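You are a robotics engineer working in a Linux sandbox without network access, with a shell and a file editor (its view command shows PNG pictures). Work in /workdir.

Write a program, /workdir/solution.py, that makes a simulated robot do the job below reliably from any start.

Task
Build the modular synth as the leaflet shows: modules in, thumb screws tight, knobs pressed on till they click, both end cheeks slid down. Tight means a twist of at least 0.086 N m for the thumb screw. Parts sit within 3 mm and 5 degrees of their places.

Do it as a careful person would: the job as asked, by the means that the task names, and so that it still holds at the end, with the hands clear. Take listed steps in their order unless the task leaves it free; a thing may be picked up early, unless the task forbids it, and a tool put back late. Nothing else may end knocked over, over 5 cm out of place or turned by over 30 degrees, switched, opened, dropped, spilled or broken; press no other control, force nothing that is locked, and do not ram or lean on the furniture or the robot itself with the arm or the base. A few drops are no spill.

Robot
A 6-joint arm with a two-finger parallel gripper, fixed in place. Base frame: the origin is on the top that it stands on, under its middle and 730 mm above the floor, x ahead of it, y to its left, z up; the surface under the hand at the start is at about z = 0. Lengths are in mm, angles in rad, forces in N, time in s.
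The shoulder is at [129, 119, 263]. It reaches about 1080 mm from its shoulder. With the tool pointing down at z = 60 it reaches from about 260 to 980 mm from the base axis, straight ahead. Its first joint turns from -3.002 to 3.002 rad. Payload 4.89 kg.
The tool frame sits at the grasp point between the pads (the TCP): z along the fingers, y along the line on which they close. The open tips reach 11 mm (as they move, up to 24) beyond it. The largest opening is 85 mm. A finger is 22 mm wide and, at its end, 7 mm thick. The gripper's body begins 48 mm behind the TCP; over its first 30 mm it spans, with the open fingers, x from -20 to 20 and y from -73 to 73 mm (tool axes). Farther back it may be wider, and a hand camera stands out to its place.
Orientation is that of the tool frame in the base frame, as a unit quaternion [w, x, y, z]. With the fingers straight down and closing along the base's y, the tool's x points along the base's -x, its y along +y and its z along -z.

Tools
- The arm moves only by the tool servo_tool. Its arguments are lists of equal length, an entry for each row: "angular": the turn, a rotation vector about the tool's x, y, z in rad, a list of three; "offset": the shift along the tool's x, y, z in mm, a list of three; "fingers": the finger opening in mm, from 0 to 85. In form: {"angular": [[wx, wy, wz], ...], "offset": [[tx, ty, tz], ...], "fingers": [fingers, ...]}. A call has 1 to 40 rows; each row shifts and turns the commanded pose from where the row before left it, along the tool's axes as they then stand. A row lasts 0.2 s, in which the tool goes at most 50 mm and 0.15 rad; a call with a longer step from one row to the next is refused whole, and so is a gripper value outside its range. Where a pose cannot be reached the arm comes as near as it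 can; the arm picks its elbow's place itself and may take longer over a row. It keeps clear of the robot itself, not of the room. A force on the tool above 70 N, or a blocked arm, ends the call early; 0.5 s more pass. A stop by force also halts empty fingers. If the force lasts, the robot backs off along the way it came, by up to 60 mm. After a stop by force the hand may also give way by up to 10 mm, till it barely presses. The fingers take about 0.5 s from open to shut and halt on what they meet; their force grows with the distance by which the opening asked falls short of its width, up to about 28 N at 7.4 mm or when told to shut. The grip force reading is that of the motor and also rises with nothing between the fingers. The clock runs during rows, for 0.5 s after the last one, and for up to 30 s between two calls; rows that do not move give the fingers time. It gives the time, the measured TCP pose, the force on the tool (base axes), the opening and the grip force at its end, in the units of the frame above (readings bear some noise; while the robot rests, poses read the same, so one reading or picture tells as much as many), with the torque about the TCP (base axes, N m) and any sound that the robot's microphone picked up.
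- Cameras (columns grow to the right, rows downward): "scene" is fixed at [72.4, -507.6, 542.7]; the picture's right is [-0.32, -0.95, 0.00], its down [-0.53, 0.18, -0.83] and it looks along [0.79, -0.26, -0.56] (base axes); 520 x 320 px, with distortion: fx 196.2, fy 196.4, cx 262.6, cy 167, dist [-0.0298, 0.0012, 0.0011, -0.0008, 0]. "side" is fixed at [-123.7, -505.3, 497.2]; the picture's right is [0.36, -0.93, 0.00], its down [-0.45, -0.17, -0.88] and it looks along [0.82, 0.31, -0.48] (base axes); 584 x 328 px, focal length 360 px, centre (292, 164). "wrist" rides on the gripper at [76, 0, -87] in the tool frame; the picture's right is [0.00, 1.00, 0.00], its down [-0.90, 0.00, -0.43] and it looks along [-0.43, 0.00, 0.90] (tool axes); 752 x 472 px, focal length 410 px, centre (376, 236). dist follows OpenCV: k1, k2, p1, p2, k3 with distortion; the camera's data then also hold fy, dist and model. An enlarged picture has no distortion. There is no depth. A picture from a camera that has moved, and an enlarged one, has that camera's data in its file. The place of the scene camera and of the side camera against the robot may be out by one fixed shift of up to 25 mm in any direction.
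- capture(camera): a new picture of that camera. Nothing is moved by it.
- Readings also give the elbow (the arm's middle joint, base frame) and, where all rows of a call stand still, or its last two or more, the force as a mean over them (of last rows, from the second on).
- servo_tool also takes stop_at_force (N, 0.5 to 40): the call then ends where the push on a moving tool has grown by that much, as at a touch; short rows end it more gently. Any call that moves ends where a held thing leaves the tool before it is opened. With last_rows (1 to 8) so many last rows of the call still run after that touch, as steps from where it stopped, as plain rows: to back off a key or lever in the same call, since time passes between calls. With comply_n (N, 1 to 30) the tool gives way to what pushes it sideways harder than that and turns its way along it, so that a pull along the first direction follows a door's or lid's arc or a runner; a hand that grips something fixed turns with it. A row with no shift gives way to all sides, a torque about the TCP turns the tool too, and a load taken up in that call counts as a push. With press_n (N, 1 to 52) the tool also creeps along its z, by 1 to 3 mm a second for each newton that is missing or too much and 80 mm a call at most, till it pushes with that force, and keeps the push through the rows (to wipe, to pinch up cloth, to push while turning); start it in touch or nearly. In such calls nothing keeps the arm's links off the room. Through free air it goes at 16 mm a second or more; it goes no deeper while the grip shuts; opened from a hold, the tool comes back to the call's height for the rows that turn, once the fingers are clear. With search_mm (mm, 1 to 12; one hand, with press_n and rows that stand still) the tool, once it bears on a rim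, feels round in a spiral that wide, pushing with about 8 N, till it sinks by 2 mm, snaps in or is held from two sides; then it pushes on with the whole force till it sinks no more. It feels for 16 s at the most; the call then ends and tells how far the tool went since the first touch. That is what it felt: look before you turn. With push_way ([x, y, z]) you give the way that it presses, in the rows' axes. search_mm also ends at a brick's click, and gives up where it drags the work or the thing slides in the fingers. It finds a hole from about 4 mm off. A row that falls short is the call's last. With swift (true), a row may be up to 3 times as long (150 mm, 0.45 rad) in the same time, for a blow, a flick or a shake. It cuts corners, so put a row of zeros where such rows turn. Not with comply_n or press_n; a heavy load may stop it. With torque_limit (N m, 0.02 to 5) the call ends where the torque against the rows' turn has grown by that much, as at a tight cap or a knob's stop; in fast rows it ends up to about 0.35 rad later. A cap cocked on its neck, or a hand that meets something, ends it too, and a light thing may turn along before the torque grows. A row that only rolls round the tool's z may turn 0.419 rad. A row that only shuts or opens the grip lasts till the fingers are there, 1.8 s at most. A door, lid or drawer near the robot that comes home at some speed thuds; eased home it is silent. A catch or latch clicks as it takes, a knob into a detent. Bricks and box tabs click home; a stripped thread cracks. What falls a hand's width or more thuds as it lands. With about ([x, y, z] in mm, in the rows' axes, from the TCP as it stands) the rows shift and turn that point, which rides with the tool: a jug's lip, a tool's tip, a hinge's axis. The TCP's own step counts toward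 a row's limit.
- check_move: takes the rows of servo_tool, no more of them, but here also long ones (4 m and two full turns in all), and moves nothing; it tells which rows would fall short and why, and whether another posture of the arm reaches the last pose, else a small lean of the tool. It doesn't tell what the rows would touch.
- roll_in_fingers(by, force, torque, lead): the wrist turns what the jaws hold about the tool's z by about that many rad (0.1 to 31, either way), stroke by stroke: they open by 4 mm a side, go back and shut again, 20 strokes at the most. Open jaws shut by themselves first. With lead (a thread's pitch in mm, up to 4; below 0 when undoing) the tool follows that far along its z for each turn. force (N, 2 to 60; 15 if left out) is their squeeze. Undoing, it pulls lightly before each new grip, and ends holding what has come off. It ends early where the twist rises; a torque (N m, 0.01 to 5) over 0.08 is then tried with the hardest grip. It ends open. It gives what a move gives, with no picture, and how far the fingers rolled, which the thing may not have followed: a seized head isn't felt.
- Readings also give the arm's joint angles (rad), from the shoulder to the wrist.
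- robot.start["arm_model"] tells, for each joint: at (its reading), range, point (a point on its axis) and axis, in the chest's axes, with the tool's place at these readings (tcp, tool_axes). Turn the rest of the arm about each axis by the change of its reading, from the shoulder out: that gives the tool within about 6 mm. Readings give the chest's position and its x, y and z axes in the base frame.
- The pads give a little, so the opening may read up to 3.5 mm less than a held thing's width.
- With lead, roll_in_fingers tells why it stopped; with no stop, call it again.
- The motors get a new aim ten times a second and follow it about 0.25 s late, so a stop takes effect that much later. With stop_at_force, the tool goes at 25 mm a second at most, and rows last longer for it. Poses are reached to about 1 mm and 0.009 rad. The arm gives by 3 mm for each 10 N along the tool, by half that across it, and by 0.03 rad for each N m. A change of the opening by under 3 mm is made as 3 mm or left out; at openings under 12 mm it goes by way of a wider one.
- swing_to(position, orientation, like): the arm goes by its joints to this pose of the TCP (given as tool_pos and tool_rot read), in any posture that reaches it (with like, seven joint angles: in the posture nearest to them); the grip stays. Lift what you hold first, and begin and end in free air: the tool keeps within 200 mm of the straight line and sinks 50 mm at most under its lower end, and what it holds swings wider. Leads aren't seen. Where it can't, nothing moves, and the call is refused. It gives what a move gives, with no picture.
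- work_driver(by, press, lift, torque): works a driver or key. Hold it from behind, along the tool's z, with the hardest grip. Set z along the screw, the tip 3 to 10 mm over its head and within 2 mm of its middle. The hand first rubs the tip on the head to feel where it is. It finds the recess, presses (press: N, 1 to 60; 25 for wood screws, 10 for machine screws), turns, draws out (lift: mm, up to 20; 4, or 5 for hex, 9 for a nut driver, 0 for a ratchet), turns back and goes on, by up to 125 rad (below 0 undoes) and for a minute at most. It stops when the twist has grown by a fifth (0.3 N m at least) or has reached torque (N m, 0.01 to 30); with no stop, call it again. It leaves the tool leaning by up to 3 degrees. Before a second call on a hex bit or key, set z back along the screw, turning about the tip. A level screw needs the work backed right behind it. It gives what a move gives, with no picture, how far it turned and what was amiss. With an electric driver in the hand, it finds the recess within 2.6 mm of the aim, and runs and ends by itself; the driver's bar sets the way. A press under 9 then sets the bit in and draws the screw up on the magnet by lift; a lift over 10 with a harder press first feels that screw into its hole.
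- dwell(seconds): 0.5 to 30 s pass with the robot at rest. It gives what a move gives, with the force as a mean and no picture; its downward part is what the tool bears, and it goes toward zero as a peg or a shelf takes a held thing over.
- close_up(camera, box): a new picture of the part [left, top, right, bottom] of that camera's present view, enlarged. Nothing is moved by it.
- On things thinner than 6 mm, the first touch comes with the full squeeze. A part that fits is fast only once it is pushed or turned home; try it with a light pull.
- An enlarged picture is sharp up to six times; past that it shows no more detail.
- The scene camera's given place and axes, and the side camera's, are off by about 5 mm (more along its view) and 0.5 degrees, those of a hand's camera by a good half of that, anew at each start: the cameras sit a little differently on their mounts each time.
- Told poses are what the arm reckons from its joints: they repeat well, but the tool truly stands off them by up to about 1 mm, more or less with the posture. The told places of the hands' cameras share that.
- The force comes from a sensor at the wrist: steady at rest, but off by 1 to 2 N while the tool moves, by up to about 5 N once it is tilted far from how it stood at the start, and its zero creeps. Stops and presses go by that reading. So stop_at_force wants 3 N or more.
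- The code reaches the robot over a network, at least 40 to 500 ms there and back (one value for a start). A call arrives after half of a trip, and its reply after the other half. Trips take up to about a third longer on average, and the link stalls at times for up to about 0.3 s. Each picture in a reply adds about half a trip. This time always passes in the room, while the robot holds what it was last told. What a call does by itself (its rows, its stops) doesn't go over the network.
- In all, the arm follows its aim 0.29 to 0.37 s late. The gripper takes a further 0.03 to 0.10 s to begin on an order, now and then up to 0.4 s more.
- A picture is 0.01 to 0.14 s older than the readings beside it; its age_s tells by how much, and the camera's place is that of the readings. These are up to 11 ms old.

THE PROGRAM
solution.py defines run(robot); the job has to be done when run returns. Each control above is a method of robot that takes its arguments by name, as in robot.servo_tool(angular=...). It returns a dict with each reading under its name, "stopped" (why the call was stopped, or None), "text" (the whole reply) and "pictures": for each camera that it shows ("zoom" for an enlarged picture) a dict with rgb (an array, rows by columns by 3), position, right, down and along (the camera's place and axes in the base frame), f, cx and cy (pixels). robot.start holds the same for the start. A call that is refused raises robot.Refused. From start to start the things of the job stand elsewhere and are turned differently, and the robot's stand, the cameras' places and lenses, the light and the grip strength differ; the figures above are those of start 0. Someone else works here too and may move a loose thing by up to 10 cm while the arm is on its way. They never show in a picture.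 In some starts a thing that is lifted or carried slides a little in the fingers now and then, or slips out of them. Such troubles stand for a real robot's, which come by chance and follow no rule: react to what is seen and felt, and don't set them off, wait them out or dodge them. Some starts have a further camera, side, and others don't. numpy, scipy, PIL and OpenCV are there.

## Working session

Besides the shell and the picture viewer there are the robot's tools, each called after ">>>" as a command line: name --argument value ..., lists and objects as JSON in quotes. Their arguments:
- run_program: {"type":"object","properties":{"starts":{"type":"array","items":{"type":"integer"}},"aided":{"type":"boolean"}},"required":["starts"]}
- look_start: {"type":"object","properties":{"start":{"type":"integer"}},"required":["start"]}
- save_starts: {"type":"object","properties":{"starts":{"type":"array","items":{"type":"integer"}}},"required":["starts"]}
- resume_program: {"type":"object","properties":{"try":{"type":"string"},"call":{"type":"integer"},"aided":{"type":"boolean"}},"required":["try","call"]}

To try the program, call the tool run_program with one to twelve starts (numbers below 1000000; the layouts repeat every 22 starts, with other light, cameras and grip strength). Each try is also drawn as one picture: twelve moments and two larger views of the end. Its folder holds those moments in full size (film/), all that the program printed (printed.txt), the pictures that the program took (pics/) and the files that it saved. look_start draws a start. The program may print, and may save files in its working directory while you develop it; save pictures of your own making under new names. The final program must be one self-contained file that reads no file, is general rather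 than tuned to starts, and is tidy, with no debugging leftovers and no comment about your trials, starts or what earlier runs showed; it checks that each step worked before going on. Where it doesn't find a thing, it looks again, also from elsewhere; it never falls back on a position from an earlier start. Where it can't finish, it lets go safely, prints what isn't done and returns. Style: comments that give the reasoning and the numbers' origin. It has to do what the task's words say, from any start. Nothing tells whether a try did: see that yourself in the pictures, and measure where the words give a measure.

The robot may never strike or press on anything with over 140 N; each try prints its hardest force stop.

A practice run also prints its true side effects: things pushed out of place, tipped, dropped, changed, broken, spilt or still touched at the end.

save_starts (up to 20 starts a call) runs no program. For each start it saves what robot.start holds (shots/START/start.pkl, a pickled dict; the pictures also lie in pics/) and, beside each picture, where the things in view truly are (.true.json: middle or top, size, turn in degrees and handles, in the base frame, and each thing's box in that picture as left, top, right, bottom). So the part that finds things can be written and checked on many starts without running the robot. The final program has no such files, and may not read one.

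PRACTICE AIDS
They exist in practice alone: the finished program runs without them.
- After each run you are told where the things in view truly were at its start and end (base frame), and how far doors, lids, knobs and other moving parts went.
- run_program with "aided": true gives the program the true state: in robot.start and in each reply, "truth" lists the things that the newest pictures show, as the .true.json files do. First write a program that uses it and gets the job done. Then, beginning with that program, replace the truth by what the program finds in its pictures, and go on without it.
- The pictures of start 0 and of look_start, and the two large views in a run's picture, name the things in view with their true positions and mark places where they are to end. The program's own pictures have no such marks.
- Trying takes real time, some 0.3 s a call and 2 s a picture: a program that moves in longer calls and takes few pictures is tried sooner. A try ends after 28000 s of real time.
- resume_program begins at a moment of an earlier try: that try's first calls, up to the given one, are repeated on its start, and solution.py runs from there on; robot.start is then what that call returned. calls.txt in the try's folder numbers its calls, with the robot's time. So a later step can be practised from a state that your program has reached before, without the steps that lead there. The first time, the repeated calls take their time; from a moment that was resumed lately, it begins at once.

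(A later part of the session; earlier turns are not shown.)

```bash
cd /workdir && cat src/40_survey.py; cat rs.py t15.py; ls runs/024_start43 | head -40
```

```text
# ------------------------------------------------------------------------------------------------
# Finding: colours, seen from several sides and laid on level maps, tell where to measure
# ------------------------------------------------------------------------------------------------

# A colour is a middle and a spread of Picture.tints. Taken against the table's, the two hues stay
# within a few hundredths under any light; the brightness varies with shadow and gloss.
COLOURS = {
    "table": ((0.005, 0, -0.25), (0.06, 0.115, 1.1)),
    "strip": ((0.085, -0.09, 0), (0.05, 0.09, 0.7)),
    "oscillator": ((-0.13, 0.24, 0.4), (0.08, 0.12, 0.75)),
    "filter": ((-0.11, 0.22, -1.0), (0.1, 0.14, 0.55)),
    "envelope": ((-0.07, 0.07, 0.35), (0.05, 0.09, 0.5)),
    "amplifier": ((-0.72, 0.26, -0.5), (0.4, 0.2, 0.8)),
    "cheek": ((0.15, 0, -0.7), (0.1, 0.18, 0.7)),
    "screw": ((0.13, -0.85, -0.3), (0.25, 0.5, 1.3)),
    "red knob": ((0.8, 0.15, -0.4), (0.45, 0.3, 1.0)),
    "yellow knob": ((0.08, -0.85, -0.2), (0.25, 0.5, 1.3)),
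    "blue knob": ((-0.52, 0.72, -0.3), (0.3, 0.35, 1.0)),
    "white knob": ((-0.1, 0.18, 0.25), (0.08, 0.13, 0.75)),
}

# The leaflet's order, bay by bay, with the knobs that match each module's rings.
MODULES = ("oscillator", "filter", "envelope", "amplifier")
KNOBS = ("red knob", "yellow knob", "blue knob", "white knob")
GOLDEN = ("screw", "yellow knob")

# A true part has a merit of 0.35 to 0.7. What is over FAINT is worth a closer look.
FAINT, SURE = 0.17, 0.35

# The maps cover what the arm can reach in front of it and to its right, where the work is laid out.
CELL = 2.0
MAP_X, MAP_Y = np.arange(40, 1240, CELL), np.arange(-800, 200, CELL)


def level(z, coarse=1):
    return np.stack(np.meshgrid(MAP_X[::coarse], MAP_Y[::coarse], [z]), axis=-1)[:, :, 0]


def matches(field, halves, count, is_round=False, yaws=None):
    """The best places for a patch that is high in the field and low round it: (score, x, y, yaw)."""
    size = int((np.hypot(*halves) + 14) / CELL)
    x, y = np.meshgrid(*[np.arange(-size, size + 1) * CELL] * 2)
    best, best_yaw = np.full(field.shape, -1.0, np.float32), np.zeros(field.shape)
    for yaw in [0.0] if is_round else np.arange(0, 180, 4) * DEG if yaws is None else yaws:
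        along, across = x * np.cos(yaw) + y * np.sin(yaw), y * np.cos(yaw) - x * np.sin(yaw)
        beyond = np.hypot(x, y) - halves[0] if is_round else np.maximum(abs(along) - halves[0], abs(across) - halves[1])
        inside, around = beyond < 0, (beyond > 3) & (beyond < 11)
        score = cv2.filter2D(field, -1, inside / inside.sum() - around / around.sum(), borderType=cv2.BORDER_CONSTANT)
        best_yaw[score > best] = yaw
        best = np.maximum(best, score)
    found = []
    for _ in range(count):
        row, column = np.unravel_index(best.argmax(), best.shape)
        found.append((best[row, column], MAP_X[column], MAP_Y[row], best_yaw[row, column]))
        cv2.circle(best, (column, row), int(max(0.7 * max(halves), 18) / CELL), -1, -1)
    return found


class Survey:
    """Pictures from high up. Pixels that are explained are struck out, so they cannot mislead."""

    def __init__(self, pictures):
        self.pictures = pictures
        self.open = [~np.any([picture.silhouette(blind, 4) for blind in picture.blinds], axis=0) for picture in pictures]
        self.struck = []
        self.wood = [picture.likeness(COLOURS["table"]) for picture in pictures]

    def strike(self, thing, margin=2):
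        self.struck.append(thing)
        for picture, mask in zip(self.pictures, self.open):
            mask &= ~picture.silhouette(thing, margin)

    def votes(self, images, points):
        """For each point, the sum of the images over the open pixels that show it, and their number."""
        both = [np.nan_to_num(picture.sample(points, np.dstack([image * mask, mask]).astype(np.float32)))
                for picture, image, mask in zip(self.pictures, images, self.open)]
        return np.moveaxis(np.sum(both, axis=0), -1, 0)

    def field(self, name, z):
        """A map of the share of views that see a colour at height z. Only true heights line up."""
        images = [picture.likeness(COLOURS[name]) for picture in self.pictures] if name else [1 - wood for wood in self.wood]
        yes, views = self.votes(images, level(z))
        return yes / (views + 0.3)


class Room:
    """What stands round the work: two walls, the leaflet, and whatever else is on the table."""

    def __init__(self, survey):
        yes, views = survey.votes(survey.wood, level(0))
        bare = ndimage.binary_opening(yes > 0.45 * views + 0.1, iterations=3)
        labels = ndimage.label(bare)[0]
        bare = labels == np.bincount(labels[bare]).argmax()
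        # The table stands in a corner. The floor beside it is wooden too, but seems to end nearer.
        self.far = np.percentile(np.where(bare, MAP_X, -np.inf).max(axis=1)[bare.any(axis=1)], 75)
        self.side = np.percentile(np.where(bare.T, MAP_Y, np.inf).min(axis=1)[bare.any(axis=0)], 10)
        for picture, mask in zip(survey.pictures, survey.open):
            rays = np.dstack([*np.meshgrid(*[(np.arange(size) + 0.5 - centre) / picture.focal for size, centre
                                             in zip(picture.size, picture.centre)]), np.ones(mask.shape)]) @ picture.camera[:3, :3].T
            ground = picture.eye - rays * picture.eye[2] / np.minimum(rays[..., 2:], -1e-6)
            mask &= (ground[..., 0] < self.far - 3) & (ground[..., 1] > self.side + 3)
        self.leaflet = self.find_leaflet(survey)
        self.bare, self.heights = bare, np.zeros(level(0, 2).shape[:2])

    def find_leaflet(self, survey):
        """The leaflet stands with its foot near the side wall. Its lower edge runs nearly along x."""
        field = survey.field(None, 0) * (MAP_Y < self.side + LEAFLET_FOOT + 40)[:, None]
        _, x, y, _ = matches(field, (LEAFLET_HALF, LEAFLET_FOOT / 2), 1, yaws=[0.0])[0]
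        # The table behind it is in shadow and may pass for a part of it, so its edges decide.
        guesses = [Thing("leaflet", LEAFLET, flat(x + aside, self.side + LEAFLET_FOOT, 0) @ turn(LEAFLET_LEAN * X)) for aside in (-70, 0, 70)]
        twists = [[40, 0, 0, 0, 0, 0], [0, 20, 0, 0, 0, 0], [0, 0, 0, 0, 0, 0.07]]
        leaflet = max((fit(guess, survey.pictures, [], twists, guess.frame[:3, 3], reach=30) for guess in guesses),
                      key=lambda fitted: support(fitted, survey.pictures, []))
        survey.strike(leaflet, 4)
        survey.strike(Thing("foot", Shape([box(span(LEAFLET_HALF), (-LEAFLET_FOOT, 0), (0, 2))]), leaflet.frame @ turn(-LEAFLET_LEAN * X)), 4)
        return leaflet

    def note_clutter(self, survey):
        """Heights of what is left unexplained. Where any view sees the table through a place, it is empty."""
        yes, views = survey.votes(survey.wood, level(0))
        standing = ndimage.binary_opening((yes < 0.3) & (views > 0.9), np.ones((2, 2)))[::2, ::2]
        # A known thing's dark shadow is no clutter.
        for thing in (thing for thing in survey.struck if thing.shape is not LEAFLET):
            standing[standing] = thing.gap(level(thing.middle[2], 2)[standing]) > 10
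            # The table under it will be bare once it is taken away.
            self.bare[~self.bare] = thing.gap(level(thing.middle[2])[~self.bare]) < 15
        for z in [*range(10, 60, 10), *range(60, 281, 20)]:
            self.heights[standing] = z + 12
            standing &= survey.votes(survey.wood, level(z, 2))[0] < 0.3
        self.heights = ndimage.maximum_filter(self.heights, 5)

    def height(self, points):
        cells = np.rint((points[:, 1::-1] - (MAP_Y[0], MAP_X[0])) / (2 * CELL)).astype(int)
        return self.heights[tuple(np.clip(cells, 0, np.array(self.heights.shape) - 1).T)]


def paint(thing, pictures, others):
    """How well a thing's silhouette agrees with the patch of its colour, from 0 to 1."""
    area = coloured = both = 0.0
    steps = np.linspace(-1, 1, 26) * (thing.shape.radius + 4)
    for picture in pictures:
        sight = unit(thing.middle - picture.eye)
        across = unit(np.cross(sight, picture.camera[:3, 1]))
        points = (thing.middle + steps[:, None, None] * across + steps[:, None] * np.cross(sight, across)).reshape(-1, 3)
        points = points[picture.shows(points, thing, others)]
        if len(points):
            behind = points + 2 * (points - picture.eye)
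            inside = thing.hides(picture.eye, behind, 0)
            # A toppled module shows its bare can rather than its panel.
            plain = thing.shape is MODULE and thing.frame[2, 2] < 0.7
            like = abs(plain - picture.likeness(COLOURS["table" if plain else thing.name], points))
            like *= thing.hides(picture.eye, behind, 6)
            area, coloured, both = area + inside.sum(), coloured + like.sum(), both + like[inside].sum()
    return both ** 2 / max(area * coloured, 100)


def merit(thing, pictures, others):
    return support(thing, pictures, others) * paint(thing, pictures, others)


def turned_round(thing, axis=Z):
    """A thing turned by half a turn about one of its own axes, through its middle."""
    return thing.at(twisted(thing.frame, thing.middle, np.r_[0, 0, 0, np.pi * thing.frame[:3, :3] @ axis]))


def evidence(thing, pictures, others):
    """How many more of a thing's edge samples are borne out than the 0.3 that chance would bear out."""
    return (borne_out(thing, pictures, others) - 0.3).sum()


def find_skiff(survey, shape):
    """The skiff is the largest patch of anything but wood. Which end is which is left open."""
    found = []
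    for _, x, y, yaw in matches(survey.field(None, 40) ** 3, (112, 69), 4):
        skiff = fit_resting(Thing("skiff", shape, flat(x, y, yaw)), survey.pictures, [], reach=18)
        found.append((support(skiff, survey.pictures, []), skiff))
    return max(found, key=lambda pair: pair[0])


def hole_depth(skiff, pictures):
    """How much darker than the rail the holes show. The pins on the other rail are about as bright."""
    depths = []
    for picture, x in itertools.product(pictures, BAYS):
        shades = picture.sample(apply(skiff.frame, [(x + aside, HOLE_Y, RAIL_TOP) for aside in (0, -7, 7)]))
        depths.append(shades[1:].mean() - shades[0].mean())
    return np.nanmedian(depths)


def small_poses(name, x, y, strip):
    """The ways in which a knob or a screw can rest with its bulk at x, y, in lists of like ones."""
    shape = SCREW if name == "screw" else KNOB
    ways = [[flat(x, y, yaw) @ rest for yaw in np.arange(0, 360, 20 if abs(rest[2, 2]) < 0.9 else 360) * DEG] for [rest] in RESTS[shape]]
    if shape is SCREW and strip is not None:
        holes = [strip.frame @ shift((along, 0, STRIP_TOP - 10)) for along in STRIP_HOLES]
        ways += [[hole] for hole in holes if np.hypot(hole[0, 3] - x, hole[1, 3] - y) < 20]
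    return [[Thing(name, shape, frame) for frame in frames] for frames in ways]


def best_of(guesses, pictures, others, reach, tries=3):
    """Fit the guesses whose colour agrees best, and return the best one with its merit."""
    guesses = sorted(guesses, key=lambda guess: -paint(guess, pictures, others))[:tries]
    fitted = [fit_resting(guess, pictures, others, reach) for guess in guesses]
    return max(((merit(thing, pictures, others), thing) for thing in fitted), key=lambda pair: pair[0])


def either_end(part, pictures, others):
    """A part whose outline is the same from both ends, fitted the right way round, with its merit.

    Each picture is fitted by itself, for the arm's pose is told wrongly by up to 1 mm, anew in each.
    """
    axes = {MODULE: [Z], CHEEK: [Z, X, Y], KNOB: [X]}[part.shape]
    # Parts seldom land upside down, so it takes a few samples more to believe that.
    leads = np.array([4.0 * (end.stage == 0) for end in (part, *(turned_round(part, axis) for axis in axes))])
    fits = []
    for picture in pictures:
        seen = fit_resting(part, [picture], others, 8)
        fits.append([fit_resting(end, [picture], others, 2) for end in (seen, *(turned_round(seen, axis) for axis in axes))])
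        leads += [evidence(end, [picture], others) for end in fits[-1]]
    chosen = [ends[leads.argmax()] for ends in fits]
    return max(((merit(end, [picture], others), end) for end, picture in zip(chosen, pictures)), key=lambda pair: pair[0])


def colour_middle(name, point, picture):
    """The middle of the patch of a part's colour that shows nearest to a point, at the point's height."""
    steps = np.stack(np.meshgrid(*[np.arange(-14.0, 15)] * 2, [0.0]), axis=-1).reshape(-1, 3)
    for _ in range(4):
        like = np.nan_to_num(picture.likeness(COLOURS[name], point + steps))
        point = point + like @ steps / (like.sum() + 1)
    return point


def find_large(survey, name, others):
    """The best match for an upright module, cheek or strip, with its merit."""
    shape, z, halves = {"cheek": (CHEEK, 35, (8, 69)), "strip": (STRIP, 18, (100, 18))}.get(name, (MODULE, 28, (25, 64)))
    guesses = [Thing(name, shape, flat(x, y, yaw)) for _, x, y, yaw in matches(survey.field(name, z) ** 2, halves, 2)]
    return best_of(guesses, survey.pictures, others, 12)


def find_toppled(survey, name, others):
    """The best match for a module or a cheek that rests in any other way, with its merit."""
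    shape, found = CHEEK if name == "cheek" else MODULE, []
    for rest in itertools.chain(*RESTS[shape][1:]):
        size = np.ptp(apply(rest, shape.points), axis=0)
        field = survey.field(name if shape is CHEEK else None, 0.6 * size[2]) ** 2
        guesses = [Thing(name, shape, flat(x, y, yaw) @ rest) for _, x, y, yaw in matches(field, 0.47 * size[:2], 3)]
        found.append(best_of(guesses, survey.pictures, others, 12, tries=1))
    return max(found, key=lambda pair: pair[0])


def find_small(name, x, y, strip, pictures, others):
    """The best match for a knob or a screw near x, y. Brass and yellow differ in shape alone."""
    ways = [guesses for name in (GOLDEN if name in GOLDEN else [name]) for guesses in small_poses(name, x, y, strip)]
    return max((best_of(guesses, pictures, others, 4) for guesses in ways), key=lambda pair: pair[0])


def find_parts(survey, wanted, others):
    """The strip, if there is one, and what may be the wanted parts, the likeliest first."""
    found, missing = [], []
    for name in (name for name in wanted if name in (*MODULES, "cheek")):
        worth, part = find_large(survey, name, others + [part for _, part in found])
        if worth > SURE:
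            found.append((worth, part))
            survey.strike(part, 3)
        else:
            missing.append((worth, part))
    worth, strip = find_large(survey, "strip", others + [part for _, part in found])
    strip = strip if worth > FAINT else None
    for upright in missing:
        worth, part = max(upright, find_toppled(survey, upright[1].name, others + [part for _, part in found]), key=lambda pair: pair[0])
        if worth > FAINT:
            found.append((worth, part))
            survey.strike(part, 3)
    others = others + [part for _, part in found] + [strip] * (strip is not None)
    for name, count in collections.Counter(GOLDEN[0] if name in GOLDEN else name for name in wanted).items():
        for score, x, y, _ in matches(survey.field(name, 9), (8, 8), count + 2, True) if name in ("screw", *KNOBS) else ():
            worth, part = find_small(name, x, y, strip, survey.pictures, others) if score > 0.2 else (0, None)
            if worth > FAINT:
                found.append((worth, part))
    parts = [part for _, part in sorted(found, key=lambda pair: -pair[0])]
    for thing in parts + [strip] * (strip is not None):
        survey.strike(thing, 3)
    return strip, parts
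"""restore a Builder offline from a state file"""
from dv import *
import zlib,types
def dec(o,b):
    if isinstance(o,tuple) and o[0]=='T': return Thing(o[1],SHP.get(o[2],SKIFF),o[3])
    if isinstance(o,tuple) and o[0]=='S': return b.seats[o[1]]
    if isinstance(o,list): return [dec(x,b) for x in o]
    return o
def restore(path):
    s=pickle.loads(zlib.decompress(open(path,'rb').read())); b=Builder.__new__(Builder); b.seats=list_seats()
    k=Kinematics.__new__(Kinematics); k.__dict__.update(s['kin']); w=b.world=World(k)
    w.room=Room.__new__(Room); w.room.__dict__.update({k:dec(v,b) for k,v in s['room'].items()})
    for k,v in s['offsets']: w.offsets[dec(k,b)]=v
    for k,v in s['world'].items(): setattr(w,k,dec(v,b))
    b.lens=Lens(); b.lens.__dict__.update(s['lens']); return b
from t7 import *
W=world_of(5); seats=list_seats()
part=next(p for p in W.loose if p.middle[1]<-530); W.loose=[p for p in W.loose if p.shape is not MODULE and (p.shape is not SCREW or p is part)]
others=W.things(but=part); L=W.room.leaflet
def detail(tool,width):
    h=hand_at(round(width)); pts=apply(tool,h.points); j=W.kinematics.solve(tool); u,f,w=W.arm_balls(j); b=np.vstack([f,w])
    g=L.gap(pts)-h.room; gb=L.gap(b)-BALL; fl=pts[:,2]-h.floor; cl=pts[:,2]-W.room.height(pts)-h.room
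    return min(g.min(),gb.min(),fl.min()),f'leaf hand {g.min():.1f} at {h.points[g.argmin()]} balls {gb.min():.1f} #{gb.argmin()} floor {fl.min():.1f} clutter {cl.min():.1f} part {(part.gap(pts)-h.room).min():.1f} bend {j[2]:.2f}'
res=[]
for askew in (0,1):
    for cost,tool,width,held in grips_on(part,askew):
        if W.kinematics.solve(tool) is not None: res.append((*detail(tool,width+6),askew,width,tool))
res.sort(key=lambda r:-r[0])
for r in res[:8]: print(round(r[0],1),r[2],r[3],r[4][:3,2],r[4][:3,0],r[1])
print(len(list(W.any_grasps(part))))
for r in res[:2]:
    tool=r[4]; back=-tool[:3,2]
    print([round(W.spare(tool,24+e,others),1) for e in (16,10,6,0)],[round(W.spare(tool,24+e,others+[part]),1) for e in (16,10,6)])
    for way in (unit(back+Z),back,Z): print([round(W.spare(shift(f*way)@tool,34,others+[part]),1) for f in (8,20,35,55,85)],[round(W.spare(shift(UNSEAT*Z+f*way)@tool,24,others),1) for f in (0,15,35,70)])
gs=list(W.any_grasps(part)); print(len(gs))
spots=W.free_spots(part); print(spots)
for g in gs[:6]:
    so=W.stopovers(SCREW,RESTS[SCREW][0][0],spots)
    print(g.tool[:3,2],g.held.frame[:3,2],len(list(poses_for(so[0],g.held,g.width))),[len(W.ways_to(s,g.held,g.width,others)) for s in so[:8]])
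calls.txt
events.pkl
film
film.png
log.txt
pics
printed.txt
solution.py
state_0000_build.pkl
state_0047_build.pkl
state_0065_build.pkl
state_0083_build.pkl
state_0101_build.pkl
state_0128_build.pkl
state_0196_build.pkl
state_0235_build.pkl
```

```bash
cd /workdir && grep -n '!!!\|ODD\|loose\|^.\{18\}build' runs/024_start43/log.txt | cut -c1-330 | head -40; cat dv.py | head -60; cat ev.py
```

```text
1:   0 p0        0  build oscillator module
21:  29 p14      46    loose red knob[767, -143] oscillator[492, -325] screw[635, -412] yellow knob[1005, -261] envelope[375, -318] red knob[298, -446] yellow knob[656, -174] blue knob[415, -110] white knob[793, -416] filter[998, -113] cheek[954, -408] amplifier[884, -286] screw[741, -465] cheek[406, -433] screw[843, -427] blue 
65:  47 p20     114  build filter module
109:  65 p26     152  build envelope module
153:  83 p32     195  build amplifier module
197: 101 p38     234  build thumb screw of the oscillator
270: 128 p45     432  build thumb screw of the filter
293: 136 p47     452      !!! Lost the fingers closed to 0 mm on the screw, not to 24
309: 157 p57     485    loose yellow knob[1005, -261] blue knob[943, -315] red knob[767, -143] red knob[298, -446] yellow knob[657, -174] blue knob[415, -111] white knob[793, -417] screw[843, -427] cheek[954, -408] screw[353, -194] screw[689, -436] white knob[333, -495] cheek[405, -433] red knob[57, -260]s1 white knob[232, -333]
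407: 196 p66     748  build thumb screw of the envelope
505: 235 p75     993  build thumb screw of the amplifier
521: 237 p76     996    !!! Lost no screw was found that the hand can get at
536: 256 p85    1033    loose red knob[767, -143] yellow knob[1005, -261] blue knob[943, -315] red knob[298, -447] blue knob[415, -111] yellow knob[656, -175] cheek[954, -408] white knob[793, -416] cheek[406, -433] screw[689, -435] white knob[333, -496] red knob[57, -303]s1 red knob[57, -359]s1 white knob[230, -332]s1 white knob
552: 258 p86    1049    !!! Lost no screw was found that the hand can get at
568: 279 p96    1089    loose red knob[767, -143] yellow knob[1005, -261] blue knob[943, -315] yellow knob[656, -174] red knob[298, -446] blue knob[415, -111] white knob[793, -416] white knob[333, -496] cheek[954, -408] screw[689, -435] cheek[405, -433] red knob[57, -259]s1 white knob[231, -333]s1 red knob[52, -304]s1 white knob
584: 281 p97    1104    !!! Lost no screw was found that the hand can get at
600: 302 p107   1143    loose red knob[767, -143] yellow knob[1005, -261] blue knob[943, -315] red knob[298, -446] yellow knob[656, -174] blue knob[415, -111] white knob[793, -416] cheek[954, -408] white knob[333, -496] cheek[406, -433] screw[688, -435] red knob[54, -260]s1 red knob[51, -304]s1 white knob[230, -333]s1 white knob
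616: 304 p108   1158    !!! Lost no screw was found that the hand can get at
632: 325 p118   1198    loose yellow knob[1005, -261] red knob[767, -143] blue knob[943, -315] red knob[298, -446] yellow knob[657, -175] blue knob[415, -111] white knob[793, -417] cheek[954, -408] screw[689, -436] white knob[333, -496] cheek[406, -433] red knob[57, -261]s1 red knob[54, -305]s1 white knob[232, -333]s1 white knob
648: 327 p119   1216    !!! Lost no screw was found that the hand can get at
663: 346 p128   1253    loose red knob[767, -143] yellow knob[1005, -261] red knob[298, -446] blue knob[943, -315] blue knob[415, -111] yellow knob[656, -175] white knob[793, -416] cheek[954, -408] cheek[406, -434] screw[688, -435] white knob[333, -496] red knob[57, -303]s1 red knob[55, -362]s1 white knob[231, -332]s1 white knob
679: 348 p129   1271    !!! Lost no screw was found that the hand can get at
695: 369 p139   1311    loose red knob[767, -143] yellow knob[1005, -261] blue knob[943, -315] red knob[298, -446] yellow knob[656, -174] blue knob[415, -111] cheek[954, -408] white knob[793, -416] white knob[333, -496] cheek[405, -433] screw[688, -435] red knob[57, -259]s1 white knob[231, -333]s1 red knob[55, -304]s1 white knob
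711: 371 p140   1329    !!! Lost no screw was found that the hand can get at
727: 392 p150   1368    loose red knob[767, -143] yellow knob[1005, -261] blue knob[943, -315] yellow knob[656, -174] red knob[298, -446] blue knob[415, -110] white knob[793, -416] cheek[954, -408] white knob[333, -496] cheek[405, -433] screw[688, -435] red knob[57, -260]s1 red knob[52, -307]s1 white knob[230, -333]s1 white knob
743: 394 p151   1384    !!! Lost no screw was found that the hand can get at
759: 415 p161   1424    loose yellow knob[1005, -261] red knob[767, -143] blue knob[943, -315] red knob[298, -446] blue knob[415, -111] yellow knob[657, -175] white knob[793, -417] cheek[954, -408] screw[689, -435] white knob[333, -496] cheek[406, -433] red knob[58, -261]s1 white knob[232, -333]s1 red knob[52, -304]s1 white knob
775: 417 p162   1442    !!! Lost no screw was found that the hand can get at
790: 436 p171   1479    loose red knob[767, -143] yellow knob[1005, -261] blue knob[943, -315] blue knob[415, -111] red knob[298, -447] yellow knob[656, -175] white knob[793, -416] cheek[954, -408] cheek[406, -434] screw[688, -435] red knob[55, -303]s1 white knob[333, -496] red knob[57, -360]s1 white knob[231, -331]s1 white knob
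806: 438 p172   1496    !!! Lost no screw was found that the hand can get at
822: 459 p182   1534    loose red knob[767, -143] yellow knob[1005, -261] blue knob[943, -315] yellow knob[656, -174] red knob[298, -446] blue knob[415, -111] white knob[793, -416] white knob[333, -496] cheek[954, -408] screw[688, -435] cheek[405, -433] red knob[57, -259]s1 white knob[231, -333]s1 red knob[55, -303]s1 white knob
838: 461 p183   1549    !!! Lost no screw was found that the hand can get at
854: 482 p193   1588    loose red knob[767, -143] blue knob[943, -315] yellow knob[1005, -261] red knob[298, -446] yellow knob[656, -174] blue knob[415, -111] white knob[793, -416] white knob[333, -496] cheek[954, -408] cheek[405, -433] screw[689, -435] red knob[53, -307]s1 red knob[53, -259]s1 white knob[229, -333]s1 white knob
870: 484 p194   1606    !!! Lost no screw was found that the hand can get at
873: 485 p194   1617   !!! Trouble giving up on the thumb screw of the amplifier
import glob,pickle,time,sys
exec(''.join(open(f).read() for f in sorted(glob.glob('/workdir/src/*.py'))))
np.set_printoptions(precision=2,suppress=True,linewidth=200)
def load(s):
    m,tr,log=pickle.load(open(f'/workdir/data/log{s}.pkl','rb')); mount=Lens(); seen=[]
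    for l in log:
        if l['name'][0]!='g':
            l['P']=Picture(l['pic'],mount,l['tool'],l['w']); l['P'].rgb=l['pic']['rgb']
    for l in log[:8]:
        for t in l['truth']:
            if true_thing(t) and not any(t['name']==o['name'] and t['centre']==o['centre'] for o in seen): seen.append(t)
    return mount,log,seen
def true_thing(t):
    n=t['name']; x,y,z=t['centre']; yaw=t['yaw']*DEG
    if 'skiff' in n: return Thing('skiff',SKIFF,flat(x,y,yaw))
    if 'module' in n: return Thing(n.split()[0],MODULE,flat(x,y,yaw,26. if z>45 else 0))
    if 'cheek' in n: return Thing('cheek',CHEEK,flat(x,y,yaw))
    if 'knob' in n: return Thing(n,KNOB,flat(x,y,0,0 if z<12 else z-8.5))
    if 'screw' in n: return Thing('screw',SCREW,flat(x,y,0,z-12) if z>12 else flat(x,y,yaw,8)@turn(np.pi/2*Y)@shift(-12*Z))
def overlay(P,things,others=(),k=2,crop=True):
    im=cv2.resize(P.rgb[...,::-1].copy(),None,fx=k,fy=k,interpolation=cv2.INTER_CUBIC); allp=[]
    for th in things:
        tr=Trace(th,P,others,1.)
        if not len(tr.points): continue
        pl,w=tr.nearest(np.zeros(len(tr.points)),2*tr.noise)
        for p,ww in zip(P.project(tr.points)-.5,w):
            q=(p+.5)*k-.5; allp.append(q); cv2.circle(im,(int(q[0]*16),int(q[1]*16)),20,(0,255,0) if ww>.4 else (255,0,255),-1,cv2.LINE_AA,4)
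    if crop and allp:
        a=np.maximum(np.min(allp,0)-25,0).astype(int); b=(np.max(allp,0)+25).astype(int); im=im[a[1]:b[1],a[0]:b[0]]
    return im
def sheet(ims,n,w,h,out='/workdir/v/a.png'):
    M=np.zeros((h*((len(ims)+n-1)//n),w*n,3),np.uint8)
    for i,im in enumerate(ims):
        s=min(w/im.shape[1],h/im.shape[0]); im=cv2.resize(im,(max(1,int(im.shape[1]*s)),max(1,int(im.shape[0]*s))),interpolation=cv2.INTER_AREA)
        M[i//n*h:i//n*h+im.shape[0],i%n*w:i%n*w+im.shape[1]]=im
    cv2.imwrite(out,M)
def err(m): return np.r_[m.error[:3,3],Rotation.from_matrix(m.error[:3,:3]).as_rotvec()/DEG]
import json,os
SHP=dict(SKIFF=SKIFF, MODULE=MODULE, CHEEK=CHEEK, SCREW=SCREW, KNOB=KNOB, STRIP=STRIP, LEAFLET=LEAFLET, **{f'sk{i}': skiff_with(i) for i in range(5)})
class Run:
    def __init__(s,d):
        s.d=d if '/' in d else 'runs/'+d; s.files=[f for f in sorted(glob.glob(s.d+'/pics/*.png'),key=lambda f:int(os.path.basename(f).split('_')[0])) if not os.path.basename(f).startswith('000_')]
        s.ev=pickle.load(open(s.d+'/events.pkl','rb')); s.lens=Lens()
        import re; n=int(re.findall(r'^ *\d+ p(\d+)',open(s.d+'/log.txt').read(),re.M)[-1]); s.files=s.files[max(len(s.files)-n,0):]
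    def dec(s,o):
        if isinstance(o,tuple) and o[0]=='T': return Thing(o[1],SHP.get(o[2]),o[3])
        if isinstance(o,tuple) and o[0]=='P':
            f=s.files[o[1]-1]; j=json.load(open(f[:-3]+'json')); j['rgb']=cv2.imread(f)[...,::-1].copy()
            P=Picture(j,s.lens,o[2],o[3],*s.dec(o[4])); P.rgb=j['rgb']; P.index=o[1]; return P
        if isinstance(o,list): return [s.dec(x) for x in o]
        return o
    def events(s,who=None,name=None,pics=None):
        for w,kind,r,th,P,O,lens in s.ev:
            if (who and w not in who) or (name and not any(n in th[1] for n in name.split(','))) or (pics and P[-1][1] not in pics): continue
            s.lens.__dict__.update(lens); yield w,r,s.dec(th),s.dec(P),s.dec(O)
def label(im,t,h=300):
    im=cv2.resize(im,None,fx=h/im.shape[0],fy=h/im.shape[0],interpolation=cv2.INTER_AREA) if im.shape[0]>h else im.copy()
    cv2.putText(im,t,(3,16),0,.5,(0,0,0),3); cv2.putText(im,t,(3,16),0,.5,(255,255,255),1); return im
"""ev.py run pics(a,b,c-d) [cols] [cell height] [crop]"""
from dv import *
R=Run(sys.argv[1]); pics=[i for p in sys.argv[2].split(',') for i in (range(int(p.split('-')[0]),int(p.split('-')[-1])+1))]
n=int(sys.argv[3]) if len(sys.argv)>3 else 4; h=int(sys.argv[4]) if len(sys.argv)>4 else 280; crop=len(sys.argv)<=5
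best={}
for w,r,th,P,O in R.events(pics=pics):
    for p in P[-2:]:
        k=(p.index,w)
        if k not in best or w!='inspect' or r>best[k][0]: best[k]=(r,label(overlay(p,[th],O,crop=crop),f'p{p.index} {w[:12]} {th.name[:6]} {r:.2f}',h))
sheet([best[k][1] for k in sorted(best)],n,int(h*1.5),h)
```

View /workdir/runs/024_start43/film.png

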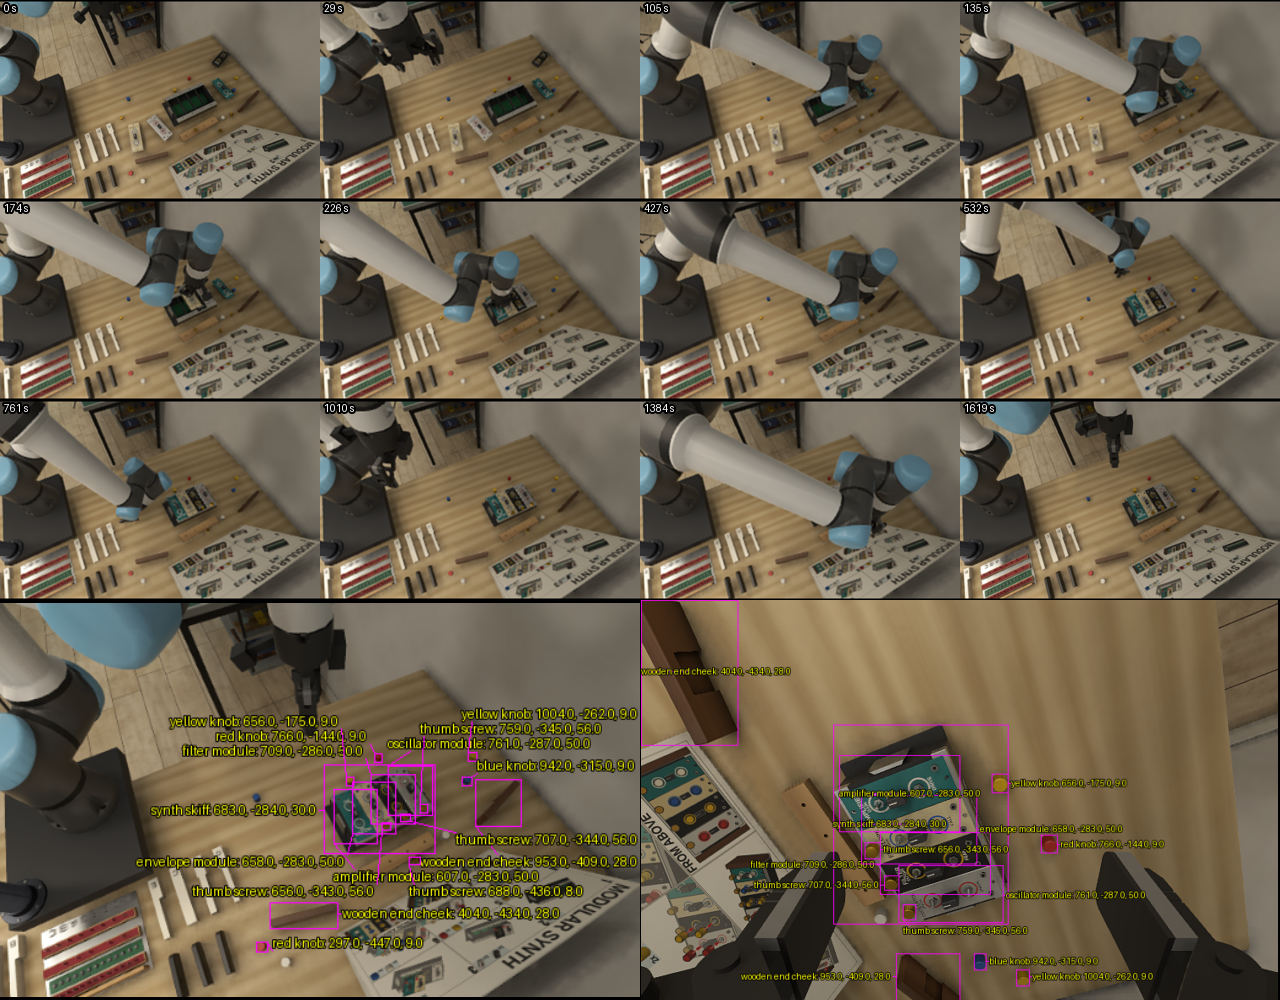

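```bash
cd /workdir && sed -n 270,312p runs/024_start43/log.txt | cut -c1-260; sed -n 505,522p runs/024_start43/log.txt | cut -c1-260; ./py ev.py 024_start43 46,47,76 3 400 nocrop
```

```text
 128 p45     432  build thumb screw of the filter
 128 p45     432   fetch thumb screw of the filter
 128 p45     432    inspect <screw [ 741.  -465.3    7.9] yaw 5.4 z[1.0, 0.09, 0.0]>
 129 p45     434     ~servo n8 f -> [752.7, -472.6, 159.8] w85.0 F[0.6, 0.4, -0.6] 
 130 p46     434     best_of 0.66 screw
 130 p46     434     best_of 0.39 screw
 130 p46     434     best_of 0.21 yellow knob
 130 p46     434     best_of 0.20 yellow knob
 130 p46     434     best_of 0.17 yellow knob
 130 p46     434     best_of 0.66 screw
 130 p46     434     best_of 0.39 screw
 130 p46     434     best_of 0.20 yellow knob
 130 p46     434     best_of 0.18 yellow knob
 130 p46     434     best_of 0.17 yellow knob
 130 p46     434     -> True <screw [ 740.3 -466.7    7.9] yaw 5.9 z[0.99, 0.1, 0.0]> TRUE [740.0, -467.0, 8.0] yaw 5.0 tilt 91
 130 p46     434    bring_nearer <screw [ 740.3 -466.7    7.9] yaw 5.9 z[0.99, 0.1, 0.0]>
 130 p46     434     take <screw [ 740.3 -466.7    7.9] yaw 5.9 z[0.99, 0.1, 0.0]> grasp(tilt 35 w24 o40 askew False)
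 131 p46     442      ~servo n23 f -> [737.6, -434.1, 108.0] w40.2 F[-0.2, -0.6, -2.3] 
 132 p47     442      merit 0.70 in take
 133 p47     447      ~servo n19 f4.0 -> [740.2, -459.9, 26.7] w40.2 F[-0.1, -0.1, -1.9] 
 134 p47     448      ~servo n3 f -> [740.3, -459.8, 26.7] w0.0 F[-0.3, 0.2, -2.2] 
 135 p47     450      ~servo n3 f -> [740.3, -459.8, 26.7] w40.2 F[-0.1, 0.3, -1.8] 
 136 p47     452      ~servo n6 f -> [737.0, -433.8, 107.8] w40.2 F[0.2, -0.6, -2.2] 
 136 p47     452      !!! Lost the fingers closed to 0 mm on the screw, not to 24
 136 p47     452   withdraw
 137 p47     456    ~servo n15 f12.0 -> [737.3, -434.1, 178.2] w40.2 F[-0.3, -0.2, -2.5] 
 137 p47     456   survey
 138 p47     460    ~servo n17 f -> [255.1, -98.6, 380.7] w84.6 F[0.2, 0.6, -0.6] 
 140 p48     462    ~servo n6 f -> [435.0, -97.4, 379.8] w84.6 F[0.3, 0.4, -0.7] 
 142 p49     465    ~servo n6 f -> [614.8, -95.9, 379.4] w84.6 F[0.3, 0.3, -0.4] 
 144 p50     467    ~servo n6 f -> [820.8, -74.3, 330.6] w84.6 F[-0.3, -0.1, -0.7] 
 146 p51     470    ~servo n11 f -> [777.1, -225.5, 312.8] w84.6 F[0.9, 0.7, -1.1] 
 148 p52     474    ~servo n11 f -> [780.7, -374.5, 330.4] w84.6 F[-0.4, 0.6, -0.9] 
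 150 p53     476    ~servo n6 f -> [605.2, -366.6, 379.1] w84.6 F[1.2, 0.7, -0.4] 
 152 p54     478    ~servo n6 f -> [424.7, -366.9, 379.0] w84.6 F[0.2, 0.6, -0.5] 
 154 p55     481    ~servo n6 f -> [245.0, -366.7, 379.4] w84.6 F[0.7, 1.1, -0.5] 
 156 p56     485    ~servo n14 f -> [315.9, -138.0, 386.1] w84.6 F[0.0, 0.4, -0.4] 
 157 p57     485    support 0.70 in survey
 157 p57     485    lens [-3.7  2.2  6.8] skiff <skiff [ 684.9 -285.1   26. ] yaw 179.2> far 1094.0 leaflet [ 662.6 -496.5]
 157 p57     485    loose yellow knob[1005, -261] blue knob[943, -315] red knob[767, -143] red knob[298, -446] yellow knob[657, -174] blue knob[415, -111] white knob[793, -417] screw[843, -427] cheek[954, -408] screw[353, -194] screw[689, -436] white knob[333,
 157 p57     485   fetch thumb screw of the filter
 157 p57     485    inspect <screw [ 842.7 -427.4    7.9] yaw 55.0 z[0.57, 0.82, 0.0]>
 158 p57     505     ~servo n18 f -> [807.0, -409.6, 155.2] w84.6 F[-0.9, 0.0, -0.4] 
 235 p75     993  build thumb screw of the amplifier
 235 p75     993   fetch thumb screw of the amplifier
 235 p75     993    inspect <screw [ 688.7 -436.     7.9] yaw -4.9 z[1.0, -0.09, 0.0]>
 236 p75     996     ~servo n8 f -> [701.3, -437.0, 160.5] w85.0 F[0.4, 0.8, -1.2] 
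 237 p76     996     best_of 0.65 screw
 237 p76     996     best_of 0.37 screw
 237 p76     996     best_of 0.20 yellow knob
 237 p76     996     best_of 0.25 yellow knob
 237 p76     996     best_of 0.22 yellow knob
 237 p76     996     best_of 0.65 screw
 237 p76     996     best_of 0.36 screw
 237 p76     996     best_of 0.21 yellow knob
 237 p76     996     best_of 0.17 yellow knob
 237 p76     996     best_of 0.20 yellow knob
 237 p76     996     -> True <screw [ 688.2 -436.6    7.9] yaw -6.4 z[0.99, -0.11, 0.0]> TRUE [688.0, -436.0, 8.0] yaw 84.0 tilt 91
 237 p76     996    bring_nearer <screw [ 688.2 -436.6    7.9] yaw -6.4 z[0.99, -0.11, 0.0]>
 237 p76     996    !!! Lost no screw was found that the hand can get at
 237 p76     996   withdraw
```

View /workdir/v/a.png

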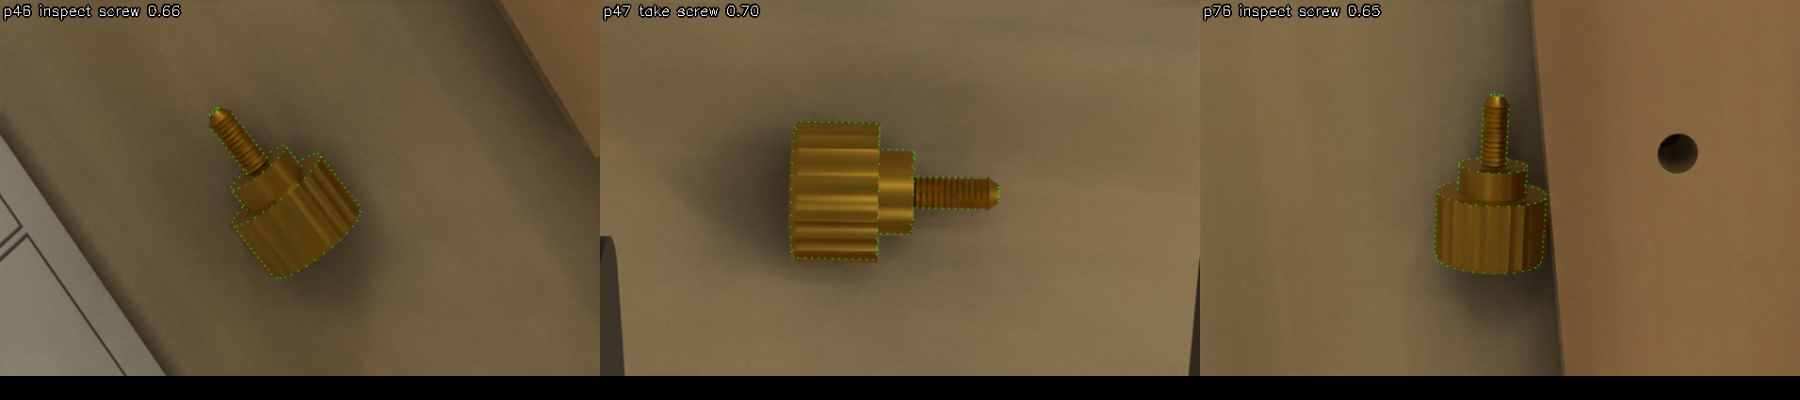

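```bash
cd /workdir && grep -A6 'take <screw.*w24' runs/02[0-4]*/log.txt | grep 'take\b.*grasp\|n3 f\|!!!' | cut -c1-220 | head -60; sed -n 130,140p runs/024_start43/calls.txt | cut -c1-200
```

```text
runs/022_start13/log.txt: 268 p99     775     take <screw [ 701.9 -420.8    8. ] yaw -12.5 z[0.98, -0.22, 0.0]> grasp(tilt 45 w24 o40 askew False)
runs/022_start13/log.txt- 272 p100    792      ~servo n3 f -> [704.1, -412.4, 26.2] w23.9 F[1.8, -0.5, -0.6] 
runs/022_start15/log.txt: 134 p52     325     take <screw [ 863.  -449.9    8. ] yaw -16.8 z[0.96, -0.29, 0.0]> grasp(tilt 12 w24 o40 askew False)
runs/022_start15/log.txt- 138 p53     342      ~servo n3 f -> [863.4, -446.0, 27.1] w23.9 F[-0.8, 0.3, 0.9] 
runs/022_start15/log.txt: 208 p72     812     take <screw [ 337.3 -526.4    8. ] yaw -83.7 z[0.11, -0.99, 0.0]> grasp(tilt 7 w24 o40 askew True)
runs/022_start15/log.txt- 209 p72     819      ~servo n3 f -> [337.0, -519.7, 111.5] w40.3 F[-1.3, 0.3, 0.4] 
runs/022_start15/log.txt- 212 p73     826      ~servo n3 f -> [337.5, -525.4, 27.2] w24.4 F[-1.4, 0.3, 1.3] 
runs/022_start15/log.txt: 247 p82    1067     take <screw [ 626.5 -320.3    8. ] yaw -17.9 z[0.95, -0.31, 0.0]> grasp(tilt 35 w24 o40 askew False)
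runs/022_start15/log.txt- 251 p83    1084      ~servo n3 f -> [624.8, -327.2, 27.3] w23.9 F[-1.1, -0.6, 0.0] 
runs/022_start16/log.txt: 269 p99     667     take <screw [ 527.2 -382.7    8. ] yaw -118.2 z[-0.47, -0.88, 0.0]> grasp(tilt 47 w24 o40 askew True)
runs/022_start16/log.txt- 273 p100    681      ~servo n3 f -> [536.4, -388.4, 30.7] w14.4 F[2.7, -0.6, 0.8] 
runs/022_start16/log.txt- 274 p100    682      ~servo n3 f -> [536.4, -388.4, 30.7] w39.9 F[2.6, -0.5, -0.1] 
runs/022_start16/log.txt: 298 p111    724     take <screw [ 521.2 -373.3    8. ] yaw -150.4 z[-0.87, -0.49, 0.0]> grasp(tilt 45 w24 o40 askew False)
runs/022_start16/log.txt- 302 p112    738      ~servo n3 f -> [526.8, -381.5, 25.2] w24.0 F[2.4, 0.1, 0.9] 
runs/022_start17/log.txt: 245 p81     960     take <screw [ 673.  -322.9    8. ] yaw -59.9 z[0.5, -0.86, 0.0]> grasp(tilt 24 w24 o40 askew False)
runs/022_start17/log.txt- 249 p82     972      ~servo n3 f -> [678.8, -319.1, 27.4] w23.9 F[-1.6, 0.4, 1.9] 
runs/023_start1/log.txt: 145 p54     392     take <screw [ 851.4 -448.1    7.9] yaw -31.1 z[0.86, -0.52, 0.0]> grasp(tilt 24 w24 o40 askew False)
runs/023_start1/log.txt- 149 p55     405      ~servo n3 f -> [849.8, -452.8, 26.8] w24.0 F[1.3, 0.7, 0.6] 
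runs/023_start10/log.txt: 208 p64     978     take <screw [ 541.8 -398.3    7.9] yaw -179.2 z[-1.0, -0.01, 0.0]> grasp(tilt 24 w24 o40 askew False)
runs/023_start10/log.txt- 212 p65     992      ~servo n3 f -> [541.6, -391.5, 26.5] w23.9 F[-2.5, 0.1, 0.5] 
runs/023_start11/log.txt: 234 p69     967     take <screw [1007.9 -325.8    7.9] yaw 54.0 z[0.59, 0.81, 0.0]> grasp(tilt 35 w24 o40 askew False)
runs/023_start11/log.txt- 238 p70     977      ~servo n3 f -> [1002.4, -321.6, 27.8] w23.9 F[1.5, 2.8, -0.1] 
runs/023_start2/log.txt: 103 p39     254     take <screw [ 370.7 -497.     7.9] yaw -168.7 z[-0.98, -0.2, 0.0]> grasp(tilt 9 w24 o40 askew True)
runs/023_start2/log.txt- 107 p40     266      ~servo n3 f -> [368.3, -498.9, 28.5] w23.9 F[-0.6, -0.4, -0.1] 
runs/023_start5/log.txt: 298 p108   1130     take <screw [ 870.4 -538.4    7.9] yaw 89.3 z[0.01, 1.0, 0.0]> grasp(tilt 24 w24 o40 askew True)
runs/023_start5/log.txt- 302 p109   1143      ~servo n3 f -> [870.5, -530.5, 35.1] w10.3 F[1.4, 0.5, 2.0] 
runs/023_start6/log.txt: 196 p65     628     take <screw [ 424.7 -548.6    7.9] yaw -100.8 z[-0.19, -0.98, 0.0]> grasp(tilt 6 w24 o40 askew False)
runs/023_start6/log.txt- 200 p66     639      ~servo n3 f -> [422.4, -547.8, 25.8] w24.0 F[0.4, -0.3, 0.6] 
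runs/024_start27/log.txt: 261 p81    1051     take <screw [ 869.7 -538.9    7.9] yaw 89.5 z[0.01, 1.0, 0.0]> grasp(tilt 24 w24 o40 askew True)
runs/024_start27/log.txt- 265 p82    1065      ~servo n3 f -> [869.2, -531.0, 34.5] w9.9 F[-0.2, -0.1, 0.8] 
runs/024_start28/log.txt: 145 p54     367     take <screw [ 424.4 -548.5    7.9] yaw -101.0 z[-0.19, -0.98, 0.0]> grasp(tilt 6 w24 o40 askew False)
runs/024_start28/log.txt- 149 p55     380      ~servo n3 f -> [423.0, -547.6, 25.6] w24.0 F[0.5, -0.4, 1.2] 
runs/024_start35/log.txt: 208 p65     965     take <screw [ 700.6 -419.9    7.9] yaw -12.3 z[0.98, -0.21, 0.0]> grasp(tilt 45 w24 o40 askew False)
runs/024_start35/log.txt- 212 p66     980      ~servo n3 f -> [701.6, -412.1, 25.5] w24.1 F[2.1, 0.6, -0.9] 
runs/024_start37/log.txt: 249 p95     764     take <screw [ 864.7 -449.8    7.9] yaw -17.0 z[0.96, -0.29, 0.0]> grasp(tilt 24 w24 o40 askew False)
runs/024_start37/log.txt- 253 p96     777      ~servo n3 f -> [864.9, -444.0, 27.0] w23.9 F[-1.1, -0.2, 0.2] 
runs/024_start37/log.txt: 287 p104   1002     take <screw [ 627.9 -320.3    7.9] yaw -17.9 z[0.95, -0.31, 0.0]> grasp(tilt 35 w24 o40 askew False)
runs/024_start37/log.txt- 291 p105   1014      ~servo n3 f -> [626.7, -326.7, 26.9] w23.9 F[1.4, 0.3, 0.2] 
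runs/024_start37/log.txt: 343 p123   1277     take <screw [ 338.6 -526.7    7.9] yaw -83.7 z[0.11, -0.99, 0.0]> grasp(tilt 6 w24 o40 askew False)
runs/024_start37/log.txt- 347 p124   1288      ~servo n3 f -> [336.9, -526.8, 26.3] w23.9 F[0.6, 0.7, 0.0] 
runs/024_start38/log.txt: 657 p171   2086     take <screw [ 348.7 -406.6    7.9] yaw 49.1 z[0.65, 0.76, 0.0]> grasp(tilt 35 w24 o34 askew False)
runs/024_start38/log.txt- 661 p172   2098      ~servo n3 f -> [354.7, -411.8, 26.5] w24.1 F[1.5, 0.8, 1.7] 
runs/024_start39/log.txt: 221 p72     896     take <screw [ 672.1 -322.3    7.9] yaw -61.4 z[0.48, -0.88, 0.0]> grasp(tilt 24 w24 o40 askew False)
runs/024_start39/log.txt- 225 p73     910      ~servo n3 f -> [676.8, -319.3, 27.2] w23.9 F[0.2, 0.2, 1.0] 
runs/024_start40/log.txt: 143 p49     470     take <screw [ 663.9 -127.5    7.9] yaw 175.6 z[-1.0, 0.08, 0.0]> grasp(tilt 54 w24 o40 askew False)
runs/024_start40/log.txt- 147 p50     483      ~servo n3 f -> [664.1, -118.2, 23.8] w24.0 F[0.1, 2.7, -1.1] 
runs/024_start40/log.txt: 179 p63     560     take <screw [ 658.5 -129.7    7.9] yaw -161.3 z[-0.95, -0.32, 0.0]> grasp(tilt 54 w24 o40 askew False)
runs/024_start40/log.txt- 183 p64     574      ~servo n3 f -> [655.4, -121.2, 23.5] w24.0 F[0.2, 3.4, -0.6] 
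runs/024_start40/log.txt: 283 p97     976     take <screw [ 914.6 -509.7    7.9] yaw 18.4 z[0.95, 0.32, 0.0]> grasp(tilt 35 w24 o40 askew False)
runs/024_start40/log.txt- 287 p98     990      ~servo n3 f -> [910.8, -504.4, 26.0] w24.0 F[-0.3, 2.2, -0.4] 
runs/024_start43/log.txt: 130 p46     434     take <screw [ 740.3 -466.7    7.9] yaw 5.9 z[0.99, 0.1, 0.0]> grasp(tilt 35 w24 o40 askew False)
runs/024_start43/log.txt- 134 p47     448      ~servo n3 f -> [740.3, -459.8, 26.7] w0.0 F[-0.3, 0.2, -2.2] 
runs/024_start43/log.txt- 135 p47     450      ~servo n3 f -> [740.3, -459.8, 26.7] w40.2 F[-0.1, 0.3, -1.8] 
runs/024_start44/log.txt: 132 p47     421     take <screw [ 335.6 -328.8    7.9] yaw -149.0 z[-0.86, -0.52, 0.0]> grasp(tilt 35 w24 o40 askew False)
runs/024_start44/log.txt- 136 p48     432      ~servo n3 f -> [338.2, -334.6, 27.5] w23.9 F[-0.1, 0.4, 0.4] 
runs/024_start44/log.txt: 171 p56     659     take <screw [ 481.4 -421.6    7.9] yaw -3.6 z[1.0, -0.06, 0.0]> grasp(tilt 12 w24 o40 askew False)
runs/024_start44/log.txt- 175 p57     670      ~servo n3 f -> [480.0, -425.2, 26.9] w23.9 F[0.2, 0.8, 0.7] 
130 434.7 s close_up
131 441.7 s servo_tool
132 441.9 s close_up
133 446.7 s servo_tool
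134 448.4 s servo_tool
135 450.0 s servo_tool
136 452.0 s servo_tool
137 455.8 s servo_tool
138 460.1 s servo_tool
139 460.3 s capture
140 462.4 s servo_tool
```

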